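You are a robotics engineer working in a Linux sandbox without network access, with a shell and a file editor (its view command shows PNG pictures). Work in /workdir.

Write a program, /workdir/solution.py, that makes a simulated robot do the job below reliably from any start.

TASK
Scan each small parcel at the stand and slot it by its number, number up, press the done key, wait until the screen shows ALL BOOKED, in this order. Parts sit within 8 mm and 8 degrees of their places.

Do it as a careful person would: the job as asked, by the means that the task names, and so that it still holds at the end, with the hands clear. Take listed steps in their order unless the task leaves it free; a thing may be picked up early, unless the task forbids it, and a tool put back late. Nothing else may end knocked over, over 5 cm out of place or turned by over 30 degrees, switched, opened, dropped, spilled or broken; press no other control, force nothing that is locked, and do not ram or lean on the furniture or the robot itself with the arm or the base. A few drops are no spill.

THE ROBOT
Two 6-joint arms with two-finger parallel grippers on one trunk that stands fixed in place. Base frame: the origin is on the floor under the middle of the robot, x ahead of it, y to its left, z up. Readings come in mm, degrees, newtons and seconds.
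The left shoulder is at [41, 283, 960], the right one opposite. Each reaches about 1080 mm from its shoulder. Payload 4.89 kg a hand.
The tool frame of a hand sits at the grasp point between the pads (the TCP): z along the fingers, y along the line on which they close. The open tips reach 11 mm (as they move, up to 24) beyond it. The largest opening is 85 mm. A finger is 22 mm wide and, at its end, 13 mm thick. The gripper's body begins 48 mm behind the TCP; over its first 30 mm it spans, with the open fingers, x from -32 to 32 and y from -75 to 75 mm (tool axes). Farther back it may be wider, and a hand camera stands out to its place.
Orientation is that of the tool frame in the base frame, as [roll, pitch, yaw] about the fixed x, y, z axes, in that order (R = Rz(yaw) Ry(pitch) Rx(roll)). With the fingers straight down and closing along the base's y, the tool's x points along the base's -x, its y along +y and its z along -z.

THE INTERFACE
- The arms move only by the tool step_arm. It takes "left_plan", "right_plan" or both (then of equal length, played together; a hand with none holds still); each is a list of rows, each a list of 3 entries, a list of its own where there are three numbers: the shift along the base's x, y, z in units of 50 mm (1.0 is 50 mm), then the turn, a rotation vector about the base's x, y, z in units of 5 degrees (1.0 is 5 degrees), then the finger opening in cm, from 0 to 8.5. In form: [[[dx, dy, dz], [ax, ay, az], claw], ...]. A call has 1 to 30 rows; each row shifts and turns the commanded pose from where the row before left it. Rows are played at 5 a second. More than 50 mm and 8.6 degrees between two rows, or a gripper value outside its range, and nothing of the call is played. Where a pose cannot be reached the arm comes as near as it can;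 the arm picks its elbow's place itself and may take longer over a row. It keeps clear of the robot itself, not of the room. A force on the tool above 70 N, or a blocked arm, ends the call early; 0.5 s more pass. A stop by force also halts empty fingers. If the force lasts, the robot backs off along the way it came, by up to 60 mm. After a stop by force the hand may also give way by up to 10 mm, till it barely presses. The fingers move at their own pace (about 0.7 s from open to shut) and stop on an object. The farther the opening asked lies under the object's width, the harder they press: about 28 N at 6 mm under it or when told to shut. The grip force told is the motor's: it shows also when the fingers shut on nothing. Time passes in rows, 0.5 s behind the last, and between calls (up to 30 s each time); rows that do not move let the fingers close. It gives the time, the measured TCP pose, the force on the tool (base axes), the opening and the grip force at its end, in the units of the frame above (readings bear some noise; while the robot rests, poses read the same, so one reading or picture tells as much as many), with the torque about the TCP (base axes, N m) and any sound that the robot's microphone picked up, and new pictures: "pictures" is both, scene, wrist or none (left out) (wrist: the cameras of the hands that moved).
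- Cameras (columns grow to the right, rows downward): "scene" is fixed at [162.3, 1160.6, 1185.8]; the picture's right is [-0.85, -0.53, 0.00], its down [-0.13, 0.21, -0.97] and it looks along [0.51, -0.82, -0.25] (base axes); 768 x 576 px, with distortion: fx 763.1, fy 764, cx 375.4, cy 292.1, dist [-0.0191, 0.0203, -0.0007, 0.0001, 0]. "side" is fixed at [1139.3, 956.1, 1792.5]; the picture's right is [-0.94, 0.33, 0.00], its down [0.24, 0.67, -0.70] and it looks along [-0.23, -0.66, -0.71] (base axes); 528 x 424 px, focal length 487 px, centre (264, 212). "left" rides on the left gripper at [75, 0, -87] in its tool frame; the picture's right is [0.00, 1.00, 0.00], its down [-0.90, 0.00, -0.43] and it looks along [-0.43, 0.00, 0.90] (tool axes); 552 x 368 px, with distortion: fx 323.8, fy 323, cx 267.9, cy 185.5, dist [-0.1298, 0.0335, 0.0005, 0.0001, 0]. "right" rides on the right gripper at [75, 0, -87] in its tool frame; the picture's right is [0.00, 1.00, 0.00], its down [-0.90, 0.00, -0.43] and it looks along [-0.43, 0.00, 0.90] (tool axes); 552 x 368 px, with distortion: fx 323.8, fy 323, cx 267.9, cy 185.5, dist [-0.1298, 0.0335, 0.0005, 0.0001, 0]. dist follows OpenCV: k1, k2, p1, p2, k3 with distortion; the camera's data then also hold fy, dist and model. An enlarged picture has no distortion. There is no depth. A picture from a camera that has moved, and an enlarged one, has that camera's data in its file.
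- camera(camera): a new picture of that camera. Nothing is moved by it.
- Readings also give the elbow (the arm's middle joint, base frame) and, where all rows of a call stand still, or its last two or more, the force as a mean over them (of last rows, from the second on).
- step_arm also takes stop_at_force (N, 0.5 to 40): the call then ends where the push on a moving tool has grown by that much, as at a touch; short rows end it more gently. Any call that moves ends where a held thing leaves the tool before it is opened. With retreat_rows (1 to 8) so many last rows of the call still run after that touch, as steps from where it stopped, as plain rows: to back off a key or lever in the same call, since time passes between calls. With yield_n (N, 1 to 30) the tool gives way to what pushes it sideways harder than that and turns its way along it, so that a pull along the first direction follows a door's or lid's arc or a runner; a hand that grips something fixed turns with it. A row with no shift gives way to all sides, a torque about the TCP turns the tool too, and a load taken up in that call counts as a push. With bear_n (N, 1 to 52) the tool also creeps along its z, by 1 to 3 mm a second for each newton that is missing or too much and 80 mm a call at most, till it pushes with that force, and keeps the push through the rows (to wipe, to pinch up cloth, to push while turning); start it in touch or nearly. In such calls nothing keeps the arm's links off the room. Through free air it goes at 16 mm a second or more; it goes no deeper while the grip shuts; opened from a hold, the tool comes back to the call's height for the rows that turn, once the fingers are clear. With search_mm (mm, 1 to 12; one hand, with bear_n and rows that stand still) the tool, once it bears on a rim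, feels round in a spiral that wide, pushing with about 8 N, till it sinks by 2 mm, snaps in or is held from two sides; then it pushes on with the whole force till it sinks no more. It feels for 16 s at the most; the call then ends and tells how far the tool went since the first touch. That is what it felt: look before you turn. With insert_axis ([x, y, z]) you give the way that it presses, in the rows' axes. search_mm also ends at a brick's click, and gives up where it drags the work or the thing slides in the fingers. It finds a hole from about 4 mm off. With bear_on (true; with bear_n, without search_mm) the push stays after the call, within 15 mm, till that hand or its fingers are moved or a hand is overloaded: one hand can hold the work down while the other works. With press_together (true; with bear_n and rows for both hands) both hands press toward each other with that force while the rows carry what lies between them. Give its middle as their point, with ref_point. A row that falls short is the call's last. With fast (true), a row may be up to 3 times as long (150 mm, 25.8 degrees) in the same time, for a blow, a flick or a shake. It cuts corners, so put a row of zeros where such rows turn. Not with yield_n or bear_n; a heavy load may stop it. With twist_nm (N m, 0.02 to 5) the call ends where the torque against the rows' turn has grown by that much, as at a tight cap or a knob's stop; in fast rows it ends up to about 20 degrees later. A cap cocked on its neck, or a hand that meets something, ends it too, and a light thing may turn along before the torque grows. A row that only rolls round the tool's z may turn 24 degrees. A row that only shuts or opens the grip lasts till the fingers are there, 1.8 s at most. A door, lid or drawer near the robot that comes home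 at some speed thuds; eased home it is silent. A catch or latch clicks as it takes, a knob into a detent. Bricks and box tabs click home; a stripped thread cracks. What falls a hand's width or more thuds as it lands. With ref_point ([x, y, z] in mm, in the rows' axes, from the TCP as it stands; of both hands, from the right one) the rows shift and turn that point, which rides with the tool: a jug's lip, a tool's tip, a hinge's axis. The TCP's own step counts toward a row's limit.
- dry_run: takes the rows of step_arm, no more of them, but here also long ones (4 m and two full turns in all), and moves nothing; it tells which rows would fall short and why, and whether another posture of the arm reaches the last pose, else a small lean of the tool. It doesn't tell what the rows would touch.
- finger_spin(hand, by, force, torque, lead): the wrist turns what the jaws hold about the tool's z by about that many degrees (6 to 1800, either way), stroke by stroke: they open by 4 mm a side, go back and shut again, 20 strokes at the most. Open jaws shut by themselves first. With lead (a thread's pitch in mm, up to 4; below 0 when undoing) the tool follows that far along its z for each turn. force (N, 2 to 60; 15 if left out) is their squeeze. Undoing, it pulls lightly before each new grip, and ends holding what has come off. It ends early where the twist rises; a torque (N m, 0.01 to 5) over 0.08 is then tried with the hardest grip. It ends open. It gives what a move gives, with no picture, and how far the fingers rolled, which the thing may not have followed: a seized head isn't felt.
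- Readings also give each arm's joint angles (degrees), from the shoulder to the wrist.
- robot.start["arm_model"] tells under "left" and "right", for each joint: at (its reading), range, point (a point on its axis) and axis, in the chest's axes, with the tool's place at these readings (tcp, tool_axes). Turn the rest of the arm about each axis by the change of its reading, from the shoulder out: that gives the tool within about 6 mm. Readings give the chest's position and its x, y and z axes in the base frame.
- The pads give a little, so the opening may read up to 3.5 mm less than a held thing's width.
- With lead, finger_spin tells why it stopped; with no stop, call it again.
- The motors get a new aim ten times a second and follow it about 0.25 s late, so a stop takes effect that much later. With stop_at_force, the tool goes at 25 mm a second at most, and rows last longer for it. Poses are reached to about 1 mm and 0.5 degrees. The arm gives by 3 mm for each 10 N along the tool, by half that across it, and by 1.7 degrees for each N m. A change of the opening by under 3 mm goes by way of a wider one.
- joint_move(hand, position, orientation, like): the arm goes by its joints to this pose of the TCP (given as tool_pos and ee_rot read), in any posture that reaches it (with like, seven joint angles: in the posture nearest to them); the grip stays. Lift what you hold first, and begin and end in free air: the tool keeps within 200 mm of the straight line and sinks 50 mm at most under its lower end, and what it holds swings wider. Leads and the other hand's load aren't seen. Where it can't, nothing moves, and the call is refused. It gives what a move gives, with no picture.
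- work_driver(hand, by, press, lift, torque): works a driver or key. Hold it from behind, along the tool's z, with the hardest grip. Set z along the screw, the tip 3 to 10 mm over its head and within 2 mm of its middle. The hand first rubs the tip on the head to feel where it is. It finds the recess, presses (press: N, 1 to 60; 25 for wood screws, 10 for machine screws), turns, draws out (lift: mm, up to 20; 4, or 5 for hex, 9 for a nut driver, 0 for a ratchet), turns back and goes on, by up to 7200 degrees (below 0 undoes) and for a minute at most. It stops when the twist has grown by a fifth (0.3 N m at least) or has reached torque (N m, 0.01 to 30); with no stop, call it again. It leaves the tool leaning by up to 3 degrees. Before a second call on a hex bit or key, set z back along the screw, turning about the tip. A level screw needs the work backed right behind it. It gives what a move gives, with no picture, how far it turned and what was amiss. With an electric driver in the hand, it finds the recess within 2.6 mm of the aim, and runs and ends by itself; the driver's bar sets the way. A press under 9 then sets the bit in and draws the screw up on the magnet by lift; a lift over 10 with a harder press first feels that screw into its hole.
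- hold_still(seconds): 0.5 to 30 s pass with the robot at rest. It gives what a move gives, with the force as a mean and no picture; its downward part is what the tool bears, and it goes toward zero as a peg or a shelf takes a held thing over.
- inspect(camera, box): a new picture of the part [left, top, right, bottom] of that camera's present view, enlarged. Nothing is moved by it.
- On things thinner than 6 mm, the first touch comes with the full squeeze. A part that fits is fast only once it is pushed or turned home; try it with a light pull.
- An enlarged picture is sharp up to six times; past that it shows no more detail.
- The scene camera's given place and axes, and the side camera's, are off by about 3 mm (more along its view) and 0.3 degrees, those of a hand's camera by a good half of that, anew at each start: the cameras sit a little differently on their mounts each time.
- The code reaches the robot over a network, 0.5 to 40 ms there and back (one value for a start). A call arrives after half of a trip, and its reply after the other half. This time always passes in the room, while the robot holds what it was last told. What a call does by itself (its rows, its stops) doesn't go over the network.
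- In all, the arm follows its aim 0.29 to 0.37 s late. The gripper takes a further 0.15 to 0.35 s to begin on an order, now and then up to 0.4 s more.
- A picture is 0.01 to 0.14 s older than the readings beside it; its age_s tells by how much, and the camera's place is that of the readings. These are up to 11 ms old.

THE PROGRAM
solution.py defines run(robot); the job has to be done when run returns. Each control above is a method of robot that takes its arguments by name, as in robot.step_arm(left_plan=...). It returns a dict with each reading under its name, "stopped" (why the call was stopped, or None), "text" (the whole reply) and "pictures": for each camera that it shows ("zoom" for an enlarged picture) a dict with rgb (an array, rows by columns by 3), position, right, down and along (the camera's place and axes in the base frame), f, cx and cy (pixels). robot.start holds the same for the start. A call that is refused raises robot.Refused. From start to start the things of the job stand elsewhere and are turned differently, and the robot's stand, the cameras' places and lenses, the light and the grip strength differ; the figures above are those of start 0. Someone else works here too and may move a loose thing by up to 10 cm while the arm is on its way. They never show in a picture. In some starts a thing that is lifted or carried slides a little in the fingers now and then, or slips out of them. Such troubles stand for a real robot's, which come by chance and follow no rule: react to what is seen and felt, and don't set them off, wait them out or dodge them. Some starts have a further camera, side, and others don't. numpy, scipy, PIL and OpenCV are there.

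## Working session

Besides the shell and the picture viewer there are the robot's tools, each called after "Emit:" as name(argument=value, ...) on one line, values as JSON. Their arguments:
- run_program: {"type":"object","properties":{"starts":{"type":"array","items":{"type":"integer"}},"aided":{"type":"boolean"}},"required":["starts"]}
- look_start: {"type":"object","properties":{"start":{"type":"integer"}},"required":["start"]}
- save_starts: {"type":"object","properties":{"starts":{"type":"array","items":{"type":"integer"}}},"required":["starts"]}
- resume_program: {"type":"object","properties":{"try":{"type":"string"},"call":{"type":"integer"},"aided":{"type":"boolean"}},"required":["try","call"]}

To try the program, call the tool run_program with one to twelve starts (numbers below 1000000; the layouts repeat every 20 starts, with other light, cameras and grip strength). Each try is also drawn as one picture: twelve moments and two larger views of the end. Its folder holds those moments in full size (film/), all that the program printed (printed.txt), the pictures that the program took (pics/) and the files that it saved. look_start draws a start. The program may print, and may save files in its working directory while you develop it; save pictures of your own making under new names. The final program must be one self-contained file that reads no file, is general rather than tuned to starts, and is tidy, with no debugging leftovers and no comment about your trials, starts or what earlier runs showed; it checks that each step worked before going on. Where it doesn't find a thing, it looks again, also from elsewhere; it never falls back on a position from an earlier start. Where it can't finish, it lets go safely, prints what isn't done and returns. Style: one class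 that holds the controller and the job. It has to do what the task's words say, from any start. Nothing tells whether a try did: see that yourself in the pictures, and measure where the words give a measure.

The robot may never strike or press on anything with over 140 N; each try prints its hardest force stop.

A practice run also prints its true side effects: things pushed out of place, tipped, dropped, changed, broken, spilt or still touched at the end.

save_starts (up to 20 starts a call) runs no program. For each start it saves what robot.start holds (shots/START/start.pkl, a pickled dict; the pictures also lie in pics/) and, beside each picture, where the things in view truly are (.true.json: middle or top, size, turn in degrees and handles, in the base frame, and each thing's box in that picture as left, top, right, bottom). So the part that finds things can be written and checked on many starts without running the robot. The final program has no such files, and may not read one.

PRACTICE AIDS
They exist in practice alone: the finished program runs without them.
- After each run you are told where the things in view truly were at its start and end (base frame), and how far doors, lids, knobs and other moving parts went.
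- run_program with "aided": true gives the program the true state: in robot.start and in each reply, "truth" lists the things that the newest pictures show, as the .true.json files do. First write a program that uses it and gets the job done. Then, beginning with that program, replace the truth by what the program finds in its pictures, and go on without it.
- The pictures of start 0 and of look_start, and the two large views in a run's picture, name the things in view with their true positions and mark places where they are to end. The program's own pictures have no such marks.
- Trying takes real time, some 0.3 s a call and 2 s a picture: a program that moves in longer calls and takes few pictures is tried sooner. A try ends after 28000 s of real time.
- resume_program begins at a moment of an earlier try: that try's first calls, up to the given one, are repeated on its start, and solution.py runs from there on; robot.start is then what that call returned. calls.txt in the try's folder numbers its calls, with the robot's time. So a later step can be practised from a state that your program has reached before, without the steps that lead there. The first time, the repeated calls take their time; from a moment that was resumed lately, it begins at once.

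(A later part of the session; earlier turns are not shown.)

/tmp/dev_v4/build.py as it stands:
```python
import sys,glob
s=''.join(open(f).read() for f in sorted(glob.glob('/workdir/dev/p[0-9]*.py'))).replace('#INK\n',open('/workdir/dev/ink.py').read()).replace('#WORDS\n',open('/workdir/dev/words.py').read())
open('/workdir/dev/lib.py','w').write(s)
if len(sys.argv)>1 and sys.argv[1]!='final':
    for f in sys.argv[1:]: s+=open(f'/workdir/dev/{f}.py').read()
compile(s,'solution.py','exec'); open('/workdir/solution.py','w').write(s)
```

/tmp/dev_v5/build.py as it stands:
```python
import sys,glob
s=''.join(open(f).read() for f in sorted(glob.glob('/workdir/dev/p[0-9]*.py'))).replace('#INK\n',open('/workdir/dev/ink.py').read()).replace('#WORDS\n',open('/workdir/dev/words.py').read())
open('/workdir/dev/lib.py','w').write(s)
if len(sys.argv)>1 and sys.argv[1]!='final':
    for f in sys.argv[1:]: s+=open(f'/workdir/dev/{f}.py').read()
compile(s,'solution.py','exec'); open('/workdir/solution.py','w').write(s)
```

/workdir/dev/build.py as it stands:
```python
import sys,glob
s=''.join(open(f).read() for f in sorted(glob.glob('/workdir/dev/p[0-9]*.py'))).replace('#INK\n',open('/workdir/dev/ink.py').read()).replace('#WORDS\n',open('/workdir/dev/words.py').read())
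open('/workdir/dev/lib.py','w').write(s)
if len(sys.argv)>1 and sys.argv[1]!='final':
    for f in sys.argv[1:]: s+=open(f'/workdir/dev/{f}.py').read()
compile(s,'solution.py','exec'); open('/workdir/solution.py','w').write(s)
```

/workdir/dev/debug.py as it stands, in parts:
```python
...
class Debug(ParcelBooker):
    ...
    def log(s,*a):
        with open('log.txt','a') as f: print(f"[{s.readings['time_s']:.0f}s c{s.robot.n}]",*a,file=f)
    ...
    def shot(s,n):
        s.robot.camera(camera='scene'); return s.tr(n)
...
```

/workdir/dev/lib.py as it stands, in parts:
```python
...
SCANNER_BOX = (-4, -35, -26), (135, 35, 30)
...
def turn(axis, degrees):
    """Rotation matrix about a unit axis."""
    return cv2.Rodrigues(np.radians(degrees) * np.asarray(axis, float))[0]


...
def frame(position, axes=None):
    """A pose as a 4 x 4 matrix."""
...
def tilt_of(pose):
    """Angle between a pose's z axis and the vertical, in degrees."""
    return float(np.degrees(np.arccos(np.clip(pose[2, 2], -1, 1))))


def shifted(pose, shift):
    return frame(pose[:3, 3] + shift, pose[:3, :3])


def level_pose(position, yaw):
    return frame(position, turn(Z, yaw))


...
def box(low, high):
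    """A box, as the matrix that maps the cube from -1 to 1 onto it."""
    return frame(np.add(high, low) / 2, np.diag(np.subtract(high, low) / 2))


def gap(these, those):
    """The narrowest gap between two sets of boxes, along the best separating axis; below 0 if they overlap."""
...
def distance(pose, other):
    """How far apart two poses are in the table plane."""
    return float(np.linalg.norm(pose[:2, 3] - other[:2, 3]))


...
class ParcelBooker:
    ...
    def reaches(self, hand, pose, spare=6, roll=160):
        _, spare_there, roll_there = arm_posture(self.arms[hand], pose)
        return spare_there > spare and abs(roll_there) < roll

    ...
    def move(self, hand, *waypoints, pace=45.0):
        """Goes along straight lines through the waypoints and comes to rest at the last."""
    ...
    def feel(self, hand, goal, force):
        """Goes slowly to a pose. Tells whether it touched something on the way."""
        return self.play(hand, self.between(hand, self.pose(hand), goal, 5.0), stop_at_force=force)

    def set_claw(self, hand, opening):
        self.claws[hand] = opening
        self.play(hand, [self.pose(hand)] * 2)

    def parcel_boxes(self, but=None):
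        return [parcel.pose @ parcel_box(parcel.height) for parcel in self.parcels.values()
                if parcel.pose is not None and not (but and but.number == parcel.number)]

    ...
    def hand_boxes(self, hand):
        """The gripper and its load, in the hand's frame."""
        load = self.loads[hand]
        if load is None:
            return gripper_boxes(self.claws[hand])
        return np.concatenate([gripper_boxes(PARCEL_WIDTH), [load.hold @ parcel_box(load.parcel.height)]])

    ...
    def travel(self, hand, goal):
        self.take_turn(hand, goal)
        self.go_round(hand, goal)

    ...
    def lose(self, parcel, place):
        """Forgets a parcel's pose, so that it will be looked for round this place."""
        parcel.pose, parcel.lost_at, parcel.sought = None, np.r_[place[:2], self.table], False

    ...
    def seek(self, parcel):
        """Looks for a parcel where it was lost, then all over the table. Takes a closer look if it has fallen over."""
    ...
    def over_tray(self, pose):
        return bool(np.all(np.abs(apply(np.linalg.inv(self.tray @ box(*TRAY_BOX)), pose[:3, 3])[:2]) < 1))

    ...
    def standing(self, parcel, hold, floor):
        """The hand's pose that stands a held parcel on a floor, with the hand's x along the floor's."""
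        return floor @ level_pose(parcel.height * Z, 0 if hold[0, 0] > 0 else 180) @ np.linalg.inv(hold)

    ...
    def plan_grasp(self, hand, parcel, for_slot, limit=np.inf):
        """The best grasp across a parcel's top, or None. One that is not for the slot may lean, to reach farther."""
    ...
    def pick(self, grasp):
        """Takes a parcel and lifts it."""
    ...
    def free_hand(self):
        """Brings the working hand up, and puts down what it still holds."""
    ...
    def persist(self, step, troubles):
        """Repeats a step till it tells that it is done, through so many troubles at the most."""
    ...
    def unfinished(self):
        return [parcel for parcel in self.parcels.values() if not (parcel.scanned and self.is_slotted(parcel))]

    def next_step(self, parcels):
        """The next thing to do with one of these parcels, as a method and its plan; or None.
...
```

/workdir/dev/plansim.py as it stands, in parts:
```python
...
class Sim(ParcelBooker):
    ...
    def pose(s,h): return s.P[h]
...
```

Emit:
resume_program(try="025_start120", call=531, aided=true)

```text
start 120: the program ran to its end; ended at 1157 s after 183 calls; force stops 0; side effects: none; picture: runs/027_start120/film.png
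truly, at the start (base frame, mm): small parcel middle [827.0, -9.0, 776.0], turned 71.0 degrees; small parcel middle [681.0, -53.0, 783.0], turned -28.0 degrees; small parcel middle [733.0, -200.0, 780.0], turned 174.0 degrees; small parcel middle [694.0, -275.0, 777.0], turned -179.0 degrees; small parcel middle [700.0, -388.0, 784.0], turned -1.0 degrees; small parcel middle [945.0, -21.0, 781.0], turned 24.0 degrees; small parcel middle [887.0, -126.0, 778.0], turned 174.0 degrees; small parcel middle [877.0, -196.0, 785.0], turned 180.0 degrees; small parcel middle [893.0, -334.0, 782.0], turned 9.0 degrees; small parcel middle [859.0, -415.0, 779.0], turned 173.0 degrees; done key middle [723.0, 60.0, 764.0], slid to -0.0 (shut 0.0, open 3.0); arrivals screen middle [1125.0, -170.0, 870.0], turned -90.0 degrees
truly, at the end (base frame, mm): small parcel middle [872.0, 398.0, 782.0], turned 0.0 degrees; small parcel middle [716.0, 398.0, 789.0], turned 0.0 degrees; small parcel middle [872.0, 188.0, 786.0], turned -180.0 degrees; small parcel middle [716.0, 189.0, 783.0], turned -180.0 degrees; small parcel middle [717.0, 327.0, 790.0], turned 0.0 degrees; small parcel middle [872.0, 257.0, 787.0], turned 0.0 degrees; small parcel middle [716.0, 467.0, 784.0], turned 180.0 degrees; small parcel middle [872.0, 467.0, 791.0], turned 180.0 degrees; small parcel middle [715.0, 258.0, 788.0], turned 0.0 degrees; small parcel middle [874.0, 328.0, 785.0], turned 180.0 degrees; done key middle [723.0, 60.0, 764.0], slid to -0.0 (shut 0.0, open 3.0); arrivals screen middle [1125.0, -170.0, 870.0], turned -90.0 degrees
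truly, parts that move: done key slides from 0 (shut) to 3 (open) mm: -0 at the start, -0 to 2.5 on the way, -0 at the end
parcel 6 slipped out of the left hand; trying again
[911s c27] restored [638.1 469.  774. ] [926.5  60.2 929.5] [1087.  -171.5  900. ]
[911s c28] HANDLE 6 right relay cost 8.4 room 4.6 open 66 tilt 10 way 0.0 [-0.  0.  2.] [ 881. -178.  832.]
[917s c30]   approach: update [-0.7  0.3  2.9] error [-0.7  0.3  2.9] room 4.5 open 66
[942s c48] HANDLE 6 left slot cost 0.0 room 10.5 open 66 tilt 0 way 0.0 [ -0.   0. -14.] [ 705.6 -139.5  818.9]
[951s c51]   approach: update [ 0.6  0.5 -2.4] error [0.2 0.9 0.6] room 10.5 open 66
c60 step_arm ['heard: thud', 'stopped in row 13 (left hand): the held thing left the tool; the commanded pose is now the measured one']
[967s c60] TROUBLE parcel 6 slipped out of the left hand ([812.0, 30.0, 785.0], 91.0, 0) [811.4  26.6 946.1]
[967s c62] SLIP {'name': 'small parcel', 'centre': [812.0, 30.0, 785.0], 'size': [115.0, 46.0, 90.0], 'yaw': 91.0, 'tilt': 0, 'foot_top_z': [740.0, 830.0]}
[982s c68]   search 6 (array([811.6,  31.6, 832.5]), 0) ([812.0, 30.0, 785.0], 91.0, 0)
[982s c68] HANDLE 6 left slot cost 0.0 room 10.5 open 66 tilt 0 way 0.0 [  0.   0. -14.] [811.6  31.6 818.5]
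[991s c71]   approach: update [ 0.2 -1.1 -2.3] error [-0.2  0.5  0.2] room 10.5 open 66
[1039s c106]   slotted [ 0.4 -0.6 90.6] -0.3 ([872.0, 467.0, 791.0], 180.0, 0)
[1039s c106] HANDLE 1 right relay cost 0.0 room 10.5 open 66 tilt 0 way 0.0 [  0.   0. -14.] [ 887.6 -122.9  803. ]
[1048s c109]   approach: update [-0.2 -0.4  1.4] error [-0.6  0.6  2.4] room 10.5 open 66
[1075s c128] HANDLE 1 left slot cost 0.0 room 10.5 open 66 tilt 0 way 0.0 [ 0.  0. -6.] [756.1 -89.6 812.2]
[1083s c131]   approach: update [ 0.4  0.4 -1.4] error [-0.5  0.8  0.8] room 10.5 open 66
[1129s c163]   slotted [-0.2 -0.4 76. ] -0.1 ([716.0, 467.0, 784.0], 180.0, 0)
c179 step_arm ['heard: click']
[1151s c179]   touch [ 0.5 -0.6 10.8]
```

```bash
cd /workdir/dev; cat > scen.py <<'EOF'

class Scen(Debug):
    "development only: lays one parcel awkwardly, then lets the program stand it up"
    def play(s,h,poses,**k):
        if s.robot.n>290 or time.time()-s.t0>1900: raise SystemError('cap')
        return super().play(h,poses,**k)
    def run(s):
        s.t0=time.time()
        try: s.scenario()
        except SystemError: s.log('CAP')
        except Exception: s.log('CRASH',traceback.format_exc()[-700:])
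        print(''.join(l for l in open('log.txt') if not any(w in l for w in ('screen','hold ','approach','missing','heard','touch'))))
    def scenario(s):
        s.persist(s.survey,2)
        seed=int(abs(s.robot.start['left_tool_pos'][0]*1000+s.robot.start['right_tool_pos'][1]*70)); rng=np.random.default_rng(seed)
        kind='aabbcdab'[seed//7%8]
        near=sorted((p for p in s.parcels.values() if p.pose is not None),key=lambda p:distance(p.pose,shifted(s.key,(40,-40,0))))
        for _ in range(3):
            try:
                g=next(g for p in near for g in [s.plan_grasp('left',p,True,6)] if g); p=g.parcel; s.pick(g); break
            except RuntimeError as e:
                s.log('pick',e); s.free_hand(); s.seek(p)
        hold=s.loads['left'].hold; k=s.key[:3,3]
        def variants(kind):
            for _ in range(40):
                j=rng.uniform(-1,1,3)
                if kind=='a': yield k+(48+12*j[0],-58+14*j[1],0),90+10*j[2],180
                if kind=='b': yield k+(70+20*j[0],50+12*j[1],0),90+10*j[2],rng.choice([0,180])
                if kind=='c': yield k+(100+15*j[0],20+10*j[1],0),10*j[2],90
                if kind=='d': yield k+(110+15*j[0],90+8*j[1],0),10*j[2],-90
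        for kd in kind+'bdca':
            found=None
            for place,yaw,fall in variants(kd):
                for y2 in (yaw,yaw-180):
                    F=level_pose((*place[:2],s.table+50),y2); sg=-np.sign(F[:3,1]@turn(Z,fall)[:,0])
                    q=s.standing(p,hold,F@frame(0,turn(X,sg*36)))
                    bx=[*(shifted(q,dz*Z)@b for dz in (-35,0,50) for b in s.hand_boxes('left'))]
                    if all(s.reaches('left',shifted(q,dz*Z)) for dz in (-40,80)) and gap(bx,s.parcel_boxes()+[s.scanner@box(*SCANNER_BOX)])>4: found=q; break
                if found is not None: break
            if found is not None: break
        q=found
        try:
            s.travel('left',shifted(q,70*Z)); s.move('left',q); s.feel('left',shifted(q,-45*Z),3)
            s.loads['left']=None; s.set_claw('left',85); h=s.pose('left'); s.move('left',shifted(h,60*h[:3,2]),shifted(h,60*h[:3,2]+50*Z),pace=15.); s.lose(p,place)
        except RuntimeError as e: s.log('lay',e)
        s.log('LAID',kd,p.number,s.shot(p.number),'key',k)
        def step():
            if p.pose is None:
                if p.sought: s.log('NOT FOUND'); return True
                s.seek(p); s.log('  seen',p.pose is not None and (p.pose[:3,3],round(tilt_of(p.pose)))); return False
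            if tilt_of(p.pose)<1 and not s.over_tray(p.pose): s.log('UPRIGHT',s.shot(p.number)); return True
            st=s.next_step([p])
            if st is None:
                s.log('no step'); o=min((o for o in s.unfinished() if o is not p and o.pose is not None),key=lambda o:distance(o.pose,p.pose)); st=s.next_step([o])
                if st is None: return True
            st[0](st[1]); return p.scanned
        s.free_hand(); s.persist(step,5)
Debug=Scen
EOF
python3 build.py debug scen; (timeout 280 python3 plansim.py 4 9 0 > /tmp/ps_a.txt 2>&1 &) ; timeout 280 python3 plansim.py 9 14 1 > /tmp/ps_b.txt 2>&1; sleep 8; cat /tmp/ps_a.txt /tmp/ps_b.txt
```

```text
4 32s 9lS(0,t0) 7lS(0,t0) 2lS(1,t10) 1r-(0,t0) 1lS(0,t0) 6r-(0,t0) 6lS(0,t0) 10r-(1,t0) 10lS(0,t0) 5r-(0,t0) 5lS(0,t0) 4r-(1,t0) 4lS(0,t0) 8r-(0,t0) 8lS(0,t0) 3r-(0,t0) 3lS(0,t0) LEFT []
5 24s 9lS(0,t0) 7lS(0,t0) 2lS(1,t0) 10lS(0,t0) 5lS(3,t10) 6r-(0,t0) 6lS(0,t0) 8r-(0,t0) 8lS(0,t0) 3r-(0,t0) 3lS(0,t0) 4r-(1,t10) 4lS(0,t0) 1l-(4,t20) 1lS(0,t0) LEFT []
6 30s 7lS(1,t0) 2lS(1,t0) 1r-(0,t0) 1lS(0,t0) 10r-(1,t0) 10lS(0,t0) 4r-(0,t0) 4lS(0,t0) 5r-(0,t0) 5lS(0,t0) 9r-(3,t20) 9lS(0,t0) 6r-(1,t10) 6lS(0,t0) 3r-(0,t0) 3lS(0,t0) 8r-(1,t10) 8lS(0,t0) LEFT []
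7 24s 2lS(0,t0) 7lS(0,t0) 10lS(1,t10) 1r-(1,t0) 1lS(0,t0) 5r-(0,t0) 5lS(0,t0) 6r-(1,t10) 6lS(0,t0) 4r-(1,t0) 4lS(0,t0) 9l-(3,t20) 9lS(0,t0) 8r-(0,t0) 8lS(0,t0) 3r-(0,t0) 3lS(0,t0) LEFT []
8 31s 9lS(0,t0) 7lS(0,t0) 2lS(0,t0) 6r-(0,t0) 6lS(0,t0) 10r-(0,t0) 10lS(0,t0) 4r-(0,t0) 4lS(0,t0) 8r-(0,t0) 8lS(0,t0) 3r-(3,t0) 3lS(0,t0) 5r-(0,t0) 5lS(0,t0) 1rDRAW(150,t42) 1lS(1,t0) LEFT []
9 23s 7lS(0,t0) 2lS(0,t0) 10lS(0,t0) 1lS(3,t10) 5lS(1,t10) 6r-(0,t0) 6lS(0,t0) 8r-(0,t0) 8lS(0,t0) 3r-(0,t0) 3lS(0,t0) 4r-(6,t36) 4lS(0,t0) 9l-(8,t22) 9lS(0,t0) LEFT []
10 23s 2lS(0,t0) 7lS(0,t0) 10lS(0,t0) 5lS(1,t0) 4r-(0,t0) 4lS(0,t0) 3r-(0,t0) 3lS(0,t0) 6r-(2,t10) 6lS(0,t0) 1r-(2,t20) 1lS(0,t0) 8r-(0,t0) 8lS(0,t0) 9l-(9,t36) 9lS(0,t0) LEFT []
11 24s 2lS(0,t0) 7lS(0,t0) 9r-(0,t0) 9lS(0,t0) 1r-(0,t0) 1lS(0,t0) 10r-(0,t0) 10lS(0,t0) 6r-(0,t0) 6lS(0,t0) 4r-(0,t0) 4lS(0,t0) 3r-(0,t0) 3lS(0,t0) 5r-(0,t0) 5lS(0,t0) 8r-(0,t0) 8lS(0,t0) LEFT []
12 37s 7lS(1,t0) 2r-(0,t0) 2lS(0,t0) 9r-(2,t10) 9lS(0,t0) 6r-(0,t0) 6lS(0,t0) 1r-(1,t0) 1lS(0,t0) 10r-(1,t0) 10lS(0,t0) 4r-(0,t0) 4lS(0,t0) 3r-(0,t0) 3lS(0,t0) 5r-(0,t0) 5lS(0,t0) 8r-(2,t20) 8lS(0,t0) LEFT []
13 93s 9lS(0,t0) 7lS(3,t0) 6r-(0,t0) 6lS(0,t0) 1r-(1,t10) 1lS(0,t0) 4r-(0,t0) 4lS(0,t0) 8r-(0,t0) 8lS(0,t0) 3r-(0,t0) 3lS(0,t0) 5r-(0,t0) 5lS(0,t0) 2rDRAW(50,t0) 10lS(1,t0) 2lS(0,t0) LEFT []
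```

Emit:
run_program(starts=[0,1,2,3,5,7,10,11,13,14,15,17], aided=true)

```text
start 0: the program ran to its end; ended at 162 s after 100 calls; force stops 0; side effects: none; picture: runs/028_start0/film.png
truly, at the start (base frame, mm): small parcel middle [827.0, -8.0, 776.0], turned 71.0 degrees; small parcel middle [681.0, -53.0, 783.0], turned -27.0 degrees; small parcel middle [733.0, -199.0, 780.0], turned 174.0 degrees; small parcel middle [694.0, -275.0, 777.0], turned -179.0 degrees; small parcel middle [700.0, -387.0, 784.0], turned -1.0 degrees; small parcel middle [945.0, -20.0, 781.0], turned 24.0 degrees; small parcel middle [887.0, -126.0, 778.0], turned 174.0 degrees; small parcel middle [878.0, -195.0, 785.0], turned 180.0 degrees; small parcel middle [893.0, -334.0, 782.0], turned 9.0 degrees; small parcel middle [859.0, -415.0, 779.0], turned 173.0 degrees; done key middle [723.0, 60.0, 764.0], slid to -0.0 (shut 0.0, open 3.0); arrivals screen middle [1125.0, -170.0, 870.0], turned -90.0 degrees
truly, at the end (base frame, mm): small parcel middle [872.0, 398.0, 782.0], turned -180.0 degrees; small parcel middle [681.0, -53.0, 783.0], turned -27.0 degrees; small parcel middle [733.0, -199.0, 780.0], turned 174.0 degrees; small parcel middle [694.0, -275.0, 777.0], turned -179.0 degrees; small parcel middle [700.0, -387.0, 784.0], turned -1.0 degrees; small parcel middle [943.0, -20.0, 781.0], turned 25.0 degrees; small parcel middle [887.0, -126.0, 778.0], turned 174.0 degrees; small parcel middle [878.0, -195.0, 785.0], turned 180.0 degrees; small parcel middle [893.0, -334.0, 782.0], turned 9.0 degrees; small parcel middle [859.0, -415.0, 779.0], turned 173.0 degrees; done key middle [723.0, 60.0, 764.0], slid to -0.0 (shut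 0.0, open 3.0); arrivals screen middle [1125.0, -170.0, 870.0], turned -90.0 degrees; arrivals notice middle [1117.0, 325.0, 834.0], turned -93.0 degrees; track roller middle [735.0, 616.0, 766.0], turned -90.0 degrees; track roller middle [735.0, 672.0, 766.0], turned -90.0 degrees; thumb nut middle [938.0, 690.0, 749.0], turned -180.0 degrees
truly, parts that move: done key slides from 0 (shut) to 3 (open) mm: -0 at the start, -0 to -0 on the way, -0 at the end
[104s c61] LAID b 7 ([790.0, 95.0, 794.0], 90.0, 21) key [722.3  60.  767.2]
[109s c64]   search 7 (array([791.6,  82.5, 825.9]), 21) ([790.0, 95.0, 794.0], 90.0, 21)
[109s c64]   seen (array([791.6,  82.5, 825.9]), 21)
[109s c64] HANDLE 7 left slot cost 1.3 room 10.5 open 66 tilt 21 way 0.0 [  0.   0. -14.] [791.7  87.5 812.9]
[162s c100]   slotted [ 1.6 -0.  69.5] 0.0 ([872.0, 398.0, 782.0], -180.0, 0)

start 1: the program ran to its end; ended at 156 s after 95 calls; force stops 0; side effects: none; picture: runs/028_start1/film.png
truly, at the start (base frame, mm): small parcel middle [710.0, -38.0, 776.0], turned -7.0 degrees; small parcel middle [678.0, -131.0, 783.0], turned 173.0 degrees; small parcel middle [667.0, -207.0, 780.0], turned 180.0 degrees; small parcel middle [731.0, -281.0, 777.0], turned -180.0 degrees; small parcel middle [682.0, -383.0, 784.0], turned 42.0 degrees; small parcel middle [858.0, -8.0, 781.0], turned 104.0 degrees; small parcel middle [882.0, -137.0, 778.0], turned 179.0 degrees; small parcel middle [947.0, -202.0, 785.0], turned -3.0 degrees; small parcel middle [878.0, -285.0, 782.0], turned 171.0 degrees; small parcel middle [957.0, -397.0, 779.0], turned 26.0 degrees; done key middle [723.0, 60.0, 764.0], slid to -0.0 (shut 0.0, open 3.0); arrivals screen middle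 [1125.0, -170.0, 870.0], turned -90.0 degrees
truly, at the end (base frame, mm): small parcel middle [871.0, 398.0, 782.0], turned 0.0 degrees; small parcel middle [678.0, -131.0, 783.0], turned 173.0 degrees; small parcel middle [667.0, -207.0, 780.0], turned 180.0 degrees; small parcel middle [731.0, -281.0, 777.0], turned -180.0 degrees; small parcel middle [682.0, -383.0, 784.0], turned 42.0 degrees; small parcel middle [858.0, -8.0, 781.0], turned 104.0 degrees; small parcel middle [882.0, -137.0, 778.0], turned 179.0 degrees; small parcel middle [947.0, -202.0, 785.0], turned -3.0 degrees; small parcel middle [878.0, -285.0, 782.0], turned 171.0 degrees; small parcel middle [957.0, -397.0, 779.0], turned 26.0 degrees; done key middle [723.0, 60.0, 764.0], slid to -0.0 (shut 0.0, open 3.0); arrivals screen middle [1125.0, -170.0, 870.0], turned -90.0 degrees; arrivals notice middle [1118.0, 294.0, 834.0], turned -68.0 degrees; track roller middle [735.0, 616.0, 766.0], turned -90.0 degrees; track roller middle [735.0, 672.0, 766.0], turned -90.0 degrees; thumb nut middle [938.0, 690.0, 749.0], turned -180.0 degrees
truly, parts that move: done key slides from 0 (shut) to 3 (open) mm: -0 at the start, -0 to -0 on the way, -0 at the end
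[100s c60] LAID b 7 ([769.0, 99.0, 800.0], 81.0, 37) key [721.4  58.8 766.7]
[105s c63]   search 7 (array([752.6,  89.4, 819.3]), 20) ([769.0, 99.0, 800.0], 81.0, 37)
[105s c63]   seen (array([752.6,  89.4, 819.3]), 20)
[105s c63] HANDLE 7 left slot cost 1.3 room 10.1 open 66 tilt 20 way 0.2 [  0.   0. -14.] [754.4  84.9 806.2]
[156s c95]   slotted [-0.9 -0.1 71.9] 0.0 ([871.0, 398.0, 782.0], 0.0, 0)

start 2: the program ran to its end; ended at 323 s after 186 calls; force stops 0; side effects: none; picture: runs/028_start2/film.png
truly, at the start (base frame, mm): small parcel middle [664.0, -25.0, 776.0], turned 68.0 degrees; small parcel middle [750.0, -129.0, 783.0], turned 174.0 degrees; small parcel middle [715.0, -228.0, 780.0], turned 179.0 degrees; small parcel middle [706.0, -291.0, 777.0], turned -180.0 degrees; small parcel middle [693.0, -368.0, 784.0], turned 162.0 degrees; small parcel middle [865.0, 56.0, 781.0], turned -123.0 degrees; small parcel middle [960.0, -52.0, 778.0], turned 179.0 degrees; small parcel middle [873.0, -213.0, 785.0], turned 178.0 degrees; small parcel middle [863.0, -289.0, 782.0], turned 179.0 degrees; small parcel middle [849.0, -352.0, 779.0], turned -176.0 degrees; done key middle [723.0, 60.0, 764.0], slid to -0.0 (shut 0.0, open 3.0); arrivals screen middle [1125.0, -170.0, 870.0], turned -90.0 degrees
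truly, at the end (base frame, mm): small parcel middle [664.0, -25.0, 776.0], turned 68.0 degrees; small parcel middle [750.0, -129.0, 783.0], turned 174.0 degrees; small parcel middle [715.0, -228.0, 780.0], turned 179.0 degrees; small parcel middle [706.0, -291.0, 777.0], turned -180.0 degrees; small parcel middle [693.0, -368.0, 784.0], turned 162.0 degrees; small parcel middle [872.0, 258.0, 787.0], turned 0.0 degrees; small parcel middle [960.0, -52.0, 778.0], turned 179.0 degrees; small parcel middle [873.0, -213.0, 785.0], turned 178.0 degrees; small parcel middle [863.0, -289.0, 782.0], turned 179.0 degrees; small parcel middle [849.0, -352.0, 779.0], turned -176.0 degrees; done key middle [723.0, 60.0, 764.0], slid to -0.0 (shut 0.0, open 3.0); arrivals screen middle [1125.0, -170.0, 870.0], turned -90.0 degrees; arrivals notice middle [1088.0, 383.0, 834.0], turned -108.0 degrees; track roller middle [735.0, 616.0, 766.0], turned -90.0 degrees
truly, parts that move: done key slides from 0 (shut) to 3 (open) mm: -0 at the start, -0 to 0.2 on the way, -0 at the end
the fingertips did not come down as planned at parcel 9; trying again
[99s c61] LAID b 9 ([751.0, 101.0, 794.0], -77.0, 91) key [721.5  59.6 767.1]
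[117s c70]   search 9 (array([711.2,  90.6, 791.4]), 90) ([751.0, 101.0, 794.0], -77.0, 91)
[123s c74]   seen (array([710.5,  90.9, 792.5]), 90)
[123s c74] PUSH 9 left [  26. -112.    0.] lean 0 ([751.0, 101.0, 794.0], -77.0, 91)
[137s c82]   drawn ([751.0, 101.0, 794.0], -77.0, 91)
[156s c92]   search 9 (array([710.4,  90.7, 792.4]), 90) ([751.0, 101.0, 794.0], -77.0, 91)
[165s c96]   seen (array([710.5,  90.7, 792.7]), 90)
[165s c96] PUSH 9 left [-39.   -8.9   0. ] lean 0 ([751.0, 101.0, 794.0], -77.0, 91)
[184s c106]   drawn ([728.0, 96.0, 793.0], -79.0, 91)
[198s c114]   search 9 (array([687.9,  87. , 791.3]), 90) ([728.0, 96.0, 793.0], -79.0, 91)
[205s c118]   seen (array([687.5,  87.4, 792.5]), 90)
[205s c118] PUSH 9 left [-22.2 112.8   0. ] lean 0 ([728.0, 96.0, 793.0], -79.0, 91)
[226s c128]   drawn ([713.0, 210.0, 796.0], -85.0, 90)
[240s c136]   search 9 (array([670.6, 205.7, 794.9]), 90) ([713.0, 210.0, 796.0], -85.0, 90)
[249s c140]   seen (array([671.1, 206. , 795.1]), 90)
[249s c140] TIP 9 left label [671.1 206.  795.1] n -174 tilt 90 lean 20 ([713.0, 210.0, 796.0], -85.0, 90)
[275s c154]   tipped ([754.0, 214.0, 815.0], -83.0, 0)
[276s c156]   search 9 (array([754.3, 213.4, 855.2]), 0) ([754.0, 214.0, 815.0], -83.0, 0)
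[276s c156]   seen (array([754.3, 213.4, 855.2]), 0)
[276s c156] HANDLE 9 left slot cost 0.0 room 10.5 open 66 tilt 0 way 0.0 [ -0.   0. -14.] [754.3 213.4 841.2]
[323s c186]   slotted [ 0.  -0.4 81.8] -0.2 ([872.0, 258.0, 787.0], 0.0, 0)

start 3: the program ran to its end; ended at 170 s after 103 calls; force stops 0; side effects: none; picture: runs/028_start3/film.png
truly, at the start (base frame, mm): small parcel middle [750.0, -146.0, 776.0], turned 98.0 degrees; small parcel middle [641.0, -117.0, 783.0], turned -83.0 degrees; small parcel middle [715.0, -264.0, 780.0], turned 178.0 degrees; small parcel middle [685.0, -349.0, 777.0], turned -173.0 degrees; small parcel middle [712.0, -435.0, 784.0], turned -1.0 degrees; small parcel middle [846.0, -51.0, 781.0], turned -75.0 degrees; small parcel middle [965.0, -142.0, 778.0], turned 100.0 degrees; small parcel middle [870.0, -269.0, 785.0], turned -7.0 degrees; small parcel middle [849.0, -367.0, 782.0], turned -177.0 degrees; small parcel middle [990.0, -443.0, 779.0], turned -24.0 degrees; done key middle [723.0, 10.0, 764.0], slid to -0.0 (shut 0.0, open 3.0); arrivals screen middle [1125.0, -220.0, 870.0], turned -90.0 degrees
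truly, at the end (base frame, mm): small parcel middle [750.0, -146.0, 776.0], turned 98.0 degrees; small parcel middle [641.0, -117.0, 783.0], turned -83.0 degrees; small parcel middle [715.0, -264.0, 780.0], turned 178.0 degrees; small parcel middle [685.0, -349.0, 777.0], turned -173.0 degrees; small parcel middle [712.0, -435.0, 784.0], turned -1.0 degrees; small parcel middle [871.0, 207.0, 787.0], turned 180.0 degrees; small parcel middle [965.0, -142.0, 778.0], turned 100.0 degrees; small parcel middle [870.0, -269.0, 785.0], turned -7.0 degrees; small parcel middle [849.0, -367.0, 782.0], turned -177.0 degrees; small parcel middle [990.0, -443.0, 779.0], turned -24.0 degrees; done key middle [723.0, 10.0, 764.0], slid to -0.0 (shut 0.0, open 3.0); arrivals screen middle [1125.0, -220.0, 870.0], turned -90.0 degrees; arrivals notice middle [1133.0, 301.0, 834.0], turned -79.0 degrees; track roller middle [735.0, 566.0, 766.0], turned -90.0 degrees
truly, parts that move: done key slides from 0 (shut) to 3 (open) mm: -0 at the start, -0 to -0 on the way, -0 at the end
[114s c64] LAID b 9 ([799.0, 40.0, 799.0], 90.0, 19) key [721.1  10.6 766.8]
[119s c67]   search 9 (array([797.7,  26.1, 837.4]), 20) ([799.0, 40.0, 799.0], 90.0, 19)
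[119s c67]   seen (array([797.7,  26.1, 837.4]), 20)
[119s c67] HANDLE 9 left slot cost 1.2 room 10.5 open 66 tilt 20 way 0.0 [  0.   0. -14.] [797.8  30.8 824.2]
[170s c103]   slotted [-0.5  0.6 82.1] -0.1 ([871.0, 207.0, 787.0], 180.0, 0)

start 5: the program ran to its end; ended at 620 s after 292 calls; force stops 0; side effects: none; picture: runs/028_start5/film.png
truly, at the start (base frame, mm): small parcel middle [672.0, 21.0, 776.0], turned 119.0 degrees; small parcel middle [688.0, -85.0, 783.0], turned 170.0 degrees; small parcel middle [694.0, -156.0, 780.0], turned 180.0 degrees; small parcel middle [724.0, -225.0, 777.0], turned -180.0 degrees; small parcel middle [637.0, -340.0, 784.0], turned -88.0 degrees; small parcel middle [814.0, 111.0, 781.0], turned 96.0 degrees; small parcel middle [935.0, -12.0, 778.0], turned 163.0 degrees; small parcel middle [865.0, -157.0, 785.0], turned -167.0 degrees; small parcel middle [952.0, -239.0, 782.0], turned -180.0 degrees; small parcel middle [731.0, -344.0, 779.0], turned 111.0 degrees; done key middle [723.0, 110.0, 764.0], slid to -0.0 (shut 0.0, open 3.0); arrivals screen middle [1125.0, -120.0, 870.0], turned -90.0 degrees
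truly, at the end (base frame, mm): small parcel middle [672.0, 21.0, 776.0], turned 119.0 degrees; small parcel middle [688.0, -85.0, 783.0], turned 170.0 degrees; small parcel middle [694.0, -156.0, 780.0], turned 180.0 degrees; small parcel middle [724.0, -225.0, 777.0], turned -180.0 degrees; small parcel middle [637.0, -340.0, 784.0], turned -88.0 degrees; small parcel middle [838.0, 72.0, 762.0], turned -55.0 degrees; small parcel middle [949.0, -28.0, 778.0], turned 169.0 degrees; small parcel middle [865.0, -157.0, 785.0], turned -167.0 degrees; small parcel middle [952.0, -239.0, 782.0], turned -180.0 degrees; small parcel middle [731.0, -344.0, 779.0], turned 111.0 degrees; done key middle [723.0, 110.0, 764.0], slid to -0.0 (shut 0.0, open 3.0); arrivals screen middle [1125.0, -120.0, 870.0], turned -90.0 degrees; track roller middle [735.0, 666.0, 766.0], turned -90.0 degrees; track roller middle [735.0, 722.0, 766.0], turned -90.0 degrees; roller holder middle [735.0, 750.0, 755.0], turned -90.0 degrees; track roller middle [735.0, 778.0, 766.0], turned -90.0 degrees
truly, parts that move: done key slides from 0 (shut) to 3 (open) mm: -0 at the start, -0 to -0 on the way, -0 at the end
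2.0], -57.0, 90)
[249s c129]   seen (array([794.5,  32. , 761.6]), 90)
[249s c129] PUSH 9 right [33.5 21.8  0. ] lean 0 ([829.0, 56.0, 762.0], -57.0, 90)
[273s c139]   drawn ([846.0, 66.0, 762.0], -57.0, 90)
[279s c142]   search 9 (array([812.7,  42.5, 760.1]), 90) ([846.0, 66.0, 762.0], -57.0, 90)
[289s c146]   seen (array([811.8,  42.8, 761.6]), 90)
[289s c146] DRAW 9 left [-25.   -1.3   0. ] lean 0 ([846.0, 66.0, 762.0], -57.0, 90)
[310s c155]   drawn ([822.0, 65.0, 762.0], -55.0, 90)
[326s c161]   search 9 (array([788.6,  40.2, 762.3]), 89) ([822.0, 65.0, 762.0], -55.0, 90)
[336s c165]   seen (array([788.4,  40.5, 761.6]), 90)
[336s c165] PUSH 9 right [32.9 22.8  0. ] lean 0 ([822.0, 65.0, 762.0], -55.0, 90)
[361s c176]   drawn ([839.0, 76.0, 762.0], -55.0, 90)
[368s c179]   search 9 (array([805.4,  51.8, 760. ]), 90) ([839.0, 76.0, 762.0], -55.0, 90)
[377s c183]   seen (array([804.6,  51.8, 761.3]), 90)
[377s c183] PUSH 9 left [ 22.7 -32.9   0. ] lean 15 ([839.0, 76.0, 762.0], -55.0, 90)
[399s c192]   drawn ([855.0, 53.0, 762.0], -55.0, 90)
[413s c198]   search 9 (array([821.7,  28.5, 760.4]), 90) ([855.0, 53.0, 762.0], -55.0, 90)
[423s c202]   seen (array([821.1,  28.3, 761.5]), 90)
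[423s c202] DRAW 9 left [-22.6  10.7   0. ] lean 0 ([855.0, 53.0, 762.0], -55.0, 90)
[447s c214]   drawn ([834.0, 64.0, 762.0], -55.0, 90)
[462s c220]   search 9 (array([800.2,  39.2, 760.6]), 90) ([834.0, 64.0, 762.0], -55.0, 90)
[471s c224]   seen (array([799.7,  38.9, 761.6]), 90)
[471s c224] DRAW 9 left [  2.1 -24.9   0. ] lean 0 ([834.0, 64.0, 762.0], -55.0, 90)
[492s c233]   drawn ([836.0, 42.0, 762.0], -55.0, 90)
[504s c239]   search 9 (array([802.6,  17.2, 761.8]), 90) ([836.0, 42.0, 762.0], -55.0, 90)
[513s c243]   seen (array([802.3,  17.3, 761.6]), 90)
[513s c243] PUSH 9 right [32.9 22.8  0. ] lean 0 ([836.0, 42.0, 762.0], -55.0, 90)
[540s c256]   drawn ([853.0, 53.0, 762.0], -55.0, 90)
[547s c259]   search 9 (array([819.9,  28.2, 759.6]), 90) ([853.0, 53.0, 762.0], -55.0, 90)
[555s c263]   seen (array([818.9,  28.4, 761.2]), 90)
[555s c263] DRAW 9 left [-14.4  20.4   0. ] lean 0 ([853.0, 53.0, 762.0], -55.0, 90)
[578s c274]   drawn ([838.0, 72.0, 762.0], -55.0, 90)
[594s c280]   search 9 (array([805.2,  47. , 760.6]), 90) ([838.0, 72.0, 762.0], -55.0, 90)
[603s c284]   seen (array([804.7,  47.1, 761.3]), 90)
[603s c284] PUSH 9 right [32.7 23.1  0. ] lean 0 ([838.0, 72.0, 762.0], -55.0, 90)
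[620s c292]   drawn ([838.0, 72.0, 762.0], -55.0, 90)
[620s c292] CAP

start 7: the program ran to its end; ended at 170 s after 99 calls; force stops 0; side effects: none; picture: runs/028_start7/film.png
truly, at the start (base frame, mm): small parcel middle [730.0, -46.0, 776.0], turned -164.0 degrees; small parcel middle [726.0, -131.0, 783.0], turned -176.0 degrees; small parcel middle [745.0, -211.0, 780.0], turned 169.0 degrees; small parcel middle [676.0, -319.0, 777.0], turned -144.0 degrees; small parcel middle [647.0, -423.0, 784.0], turned 175.0 degrees; small parcel middle [874.0, 1.0, 781.0], turned 18.0 degrees; small parcel middle [885.0, -129.0, 778.0], turned -171.0 degrees; small parcel middle [963.0, -206.0, 785.0], turned 178.0 degrees; small parcel middle [954.0, -280.0, 782.0], turned 179.0 degrees; small parcel middle [950.0, -383.0, 779.0], turned -175.0 degrees; done key middle [723.0, 60.0, 764.0], slid to -0.0 (shut 0.0, open 3.0); arrivals screen middle [1125.0, -170.0, 870.0], turned -90.0 degrees
truly, at the end (base frame, mm): small parcel middle [872.0, 397.0, 782.0], turned 0.0 degrees; small parcel middle [726.0, -131.0, 783.0], turned -176.0 degrees; small parcel middle [745.0, -211.0, 780.0], turned 169.0 degrees; small parcel middle [676.0, -319.0, 777.0], turned -144.0 degrees; small parcel middle [647.0, -423.0, 784.0], turned 175.0 degrees; small parcel middle [874.0, 1.0, 781.0], turned 18.0 degrees; small parcel middle [885.0, -129.0, 778.0], turned -171.0 degrees; small parcel middle [963.0, -206.0, 785.0], turned 178.0 degrees; small parcel middle [954.0, -280.0, 782.0], turned 179.0 degrees; small parcel middle [950.0, -383.0, 779.0], turned -175.0 degrees; done key middle [723.0, 60.0, 764.0], slid to -0.0 (shut 0.0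, open 3.0); arrivals screen middle [1125.0, -170.0, 870.0], turned -90.0 degrees; arrivals notice middle [1053.0, 279.0, 834.0], turned -88.0 degrees; track roller middle [735.0, 616.0, 766.0], turned -90.0 degrees; track roller middle [735.0, 672.0, 766.0], turned -90.0 degrees; thumb nut middle [938.0, 690.0, 749.0], turned 180.0 degrees
truly, parts that move: done key slides from 0 (shut) to 3 (open) mm: -0 at the start, -0 to -0 on the way, -0 at the end
[108s c59] LAID b 7 ([783.0, 95.0, 794.0], -88.0, 21) key [720.6  60.  766.9]
[114s c63]   search 7 (array([782. ,  82.1, 828.2]), 21) ([783.0, 95.0, 794.0], -88.0, 21)
[114s c63]   seen (array([782. ,  82.1, 828.2]), 21)
[114s c63] HANDLE 7 left slot cost 1.3 room 10.5 open 66 tilt 21 way 0.0 [  0.   0. -14.] [782.   87.2 815.2]
[170s c99]   slotted [ 0.3 -0.3 71.6] -0.3 ([872.0, 397.0, 782.0], 0.0, 0)

start 10: the program ran to its end; ended at 106 s after 66 calls; force stops 0; side effects: none; picture: runs/028_start10/film.png
truly, at the start (base frame, mm): small parcel middle [705.0, 74.0, 776.0], turned -159.0 degrees; small parcel middle [762.0, -12.0, 783.0], turned 171.0 degrees; small parcel middle [736.0, -103.0, 780.0], turned -178.0 degrees; small parcel middle [712.0, -187.0, 777.0], turned -180.0 degrees; small parcel middle [721.0, -293.0, 784.0], turned -119.0 degrees; small parcel middle [870.0, 139.0, 781.0], turned 140.0 degrees; small parcel middle [941.0, -13.0, 778.0], turned 15.0 degrees; small parcel middle [953.0, -116.0, 785.0], turned -8.0 degrees; small parcel middle [903.0, -201.0, 782.0], turned 173.0 degrees; small parcel middle [852.0, -301.0, 779.0], turned -163.0 degrees; done key middle [723.0, 160.0, 764.0], slid to -0.0 (shut 0.0, open 3.0); arrivals screen middle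 [1125.0, -70.0, 870.0], turned -90.0 degrees
truly, at the end (base frame, mm): small parcel middle [784.0, 110.0, 776.0], turned -96.0 degrees; small parcel middle [762.0, -12.0, 783.0], turned 171.0 degrees; small parcel middle [736.0, -103.0, 780.0], turned -178.0 degrees; small parcel middle [712.0, -187.0, 777.0], turned -180.0 degrees; small parcel middle [721.0, -293.0, 784.0], turned -119.0 degrees; small parcel middle [870.0, 139.0, 781.0], turned 140.0 degrees; small parcel middle [941.0, -13.0, 778.0], turned 15.0 degrees; small parcel middle [953.0, -116.0, 785.0], turned -8.0 degrees; small parcel middle [903.0, -201.0, 782.0], turned 173.0 degrees; small parcel middle [852.0, -301.0, 779.0], turned -163.0 degrees; done key middle [723.0, 160.0, 764.0], slid to -0.0 (shut 0.0, open 3.0); arrivals screen middle [1125.0, -70.0, 870.0], turned -90.0 degrees
truly, parts that move: done key slides from 0 (shut) to 3 (open) mm: -0 at the start, -0 to -0 on the way, -0 at the end
[99s c61] LAID a 7 ([784.0, 110.0, 776.0], -96.0, 0) key [721.5 158.7 767.1]
[105s c65]   search 7 (array([783.2, 110.3, 811.9]), 0) ([784.0, 110.0, 776.0], -96.0, 0)
[105s c65]   seen (array([783.2, 110.3, 811.9]), 0)
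[105s c66] UPRIGHT ([784.0, 110.0, 776.0], -96.0, 0)

start 11: the program ran to its end; ended at 570 s after 291 calls; force stops 0; side effects: arrival is still touched; picture: runs/028_start11/film.png
truly, at the start (base frame, mm): small parcel middle [645.0, -109.0, 776.0], turned 165.0 degrees; small parcel middle [688.0, -202.0, 783.0], turned 7.0 degrees; small parcel middle [670.0, -300.0, 780.0], turned 177.0 degrees; small parcel middle [685.0, -376.0, 777.0], turned 179.0 degrees; small parcel middle [716.0, -497.0, 784.0], turned 82.0 degrees; small parcel middle [839.0, -78.0, 781.0], turned 67.0 degrees; small parcel middle [841.0, -191.0, 778.0], turned 170.0 degrees; small parcel middle [940.0, -304.0, 785.0], turned 173.0 degrees; small parcel middle [860.0, -397.0, 782.0], turned -168.0 degrees; small parcel middle [849.0, -477.0, 779.0], turned -5.0 degrees; done key middle [723.0, -40.0, 764.0], slid to -0.0 (shut 0.0, open 3.0); arrivals screen middle [1125.0, -270.0, 870.0], turned -90.0 degrees
truly, at the end (base frame, mm): small parcel middle [797.0, -32.0, 772.0], turned -42.0 degrees; small parcel middle [716.0, 298.0, 789.0], turned 0.0 degrees; small parcel middle [873.0, 88.0, 786.0], turned -180.0 degrees; small parcel middle [668.0, -198.0, 777.0], turned -180.0 degrees; small parcel middle [716.0, -497.0, 784.0], turned 82.0 degrees; small parcel middle [843.0, -104.0, 781.0], turned 50.0 degrees; small parcel middle [840.0, -190.0, 778.0], turned 170.0 degrees; small parcel middle [946.0, -269.0, 791.0], turned 175.0 degrees; small parcel middle [843.0, -221.0, 890.0], turned 180.0 degrees; small parcel middle [849.0, -477.0, 779.0], turned -5.0 degrees; done key middle [723.0, -40.0, 764.0], slid to -0.0 (shut 0.0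, open 3.0); arrivals screen middle [1125.0, -270.0, 870.0], turned -90.0 degrees; track roller middle [735.0, 516.0, 766.0], turned -90.0 degrees; track roller middle [735.0, 572.0, 766.0], turned -90.0 degrees; track roller middle [735.0, 628.0, 766.0], turned -90.0 degrees; roller holder middle [735.0, 600.0, 755.0], turned -90.0 degrees
truly, parts that move: done key slides from 0 (shut) to 3 (open) mm: -0 at the start, -0 to -0 on the way, -0 at the end
s c110] no step
[215s c110] DRAW 9 right [-16.1 -19.1   0. ] lean 0 ([858.0, -87.0, 781.0], 50.0, 0)
[243s c119]   drawn ([843.0, -104.0, 781.0], 50.0, 0)
[243s c119] no step
[243s c119] DRAW 1 right [-24.6   4.5   0. ] lean 0 ([841.0, -191.0, 778.0], 170.0, 0)
[272s c128]   drawn ([818.0, -187.0, 778.0], 170.0, 0)
[272s c128] no step
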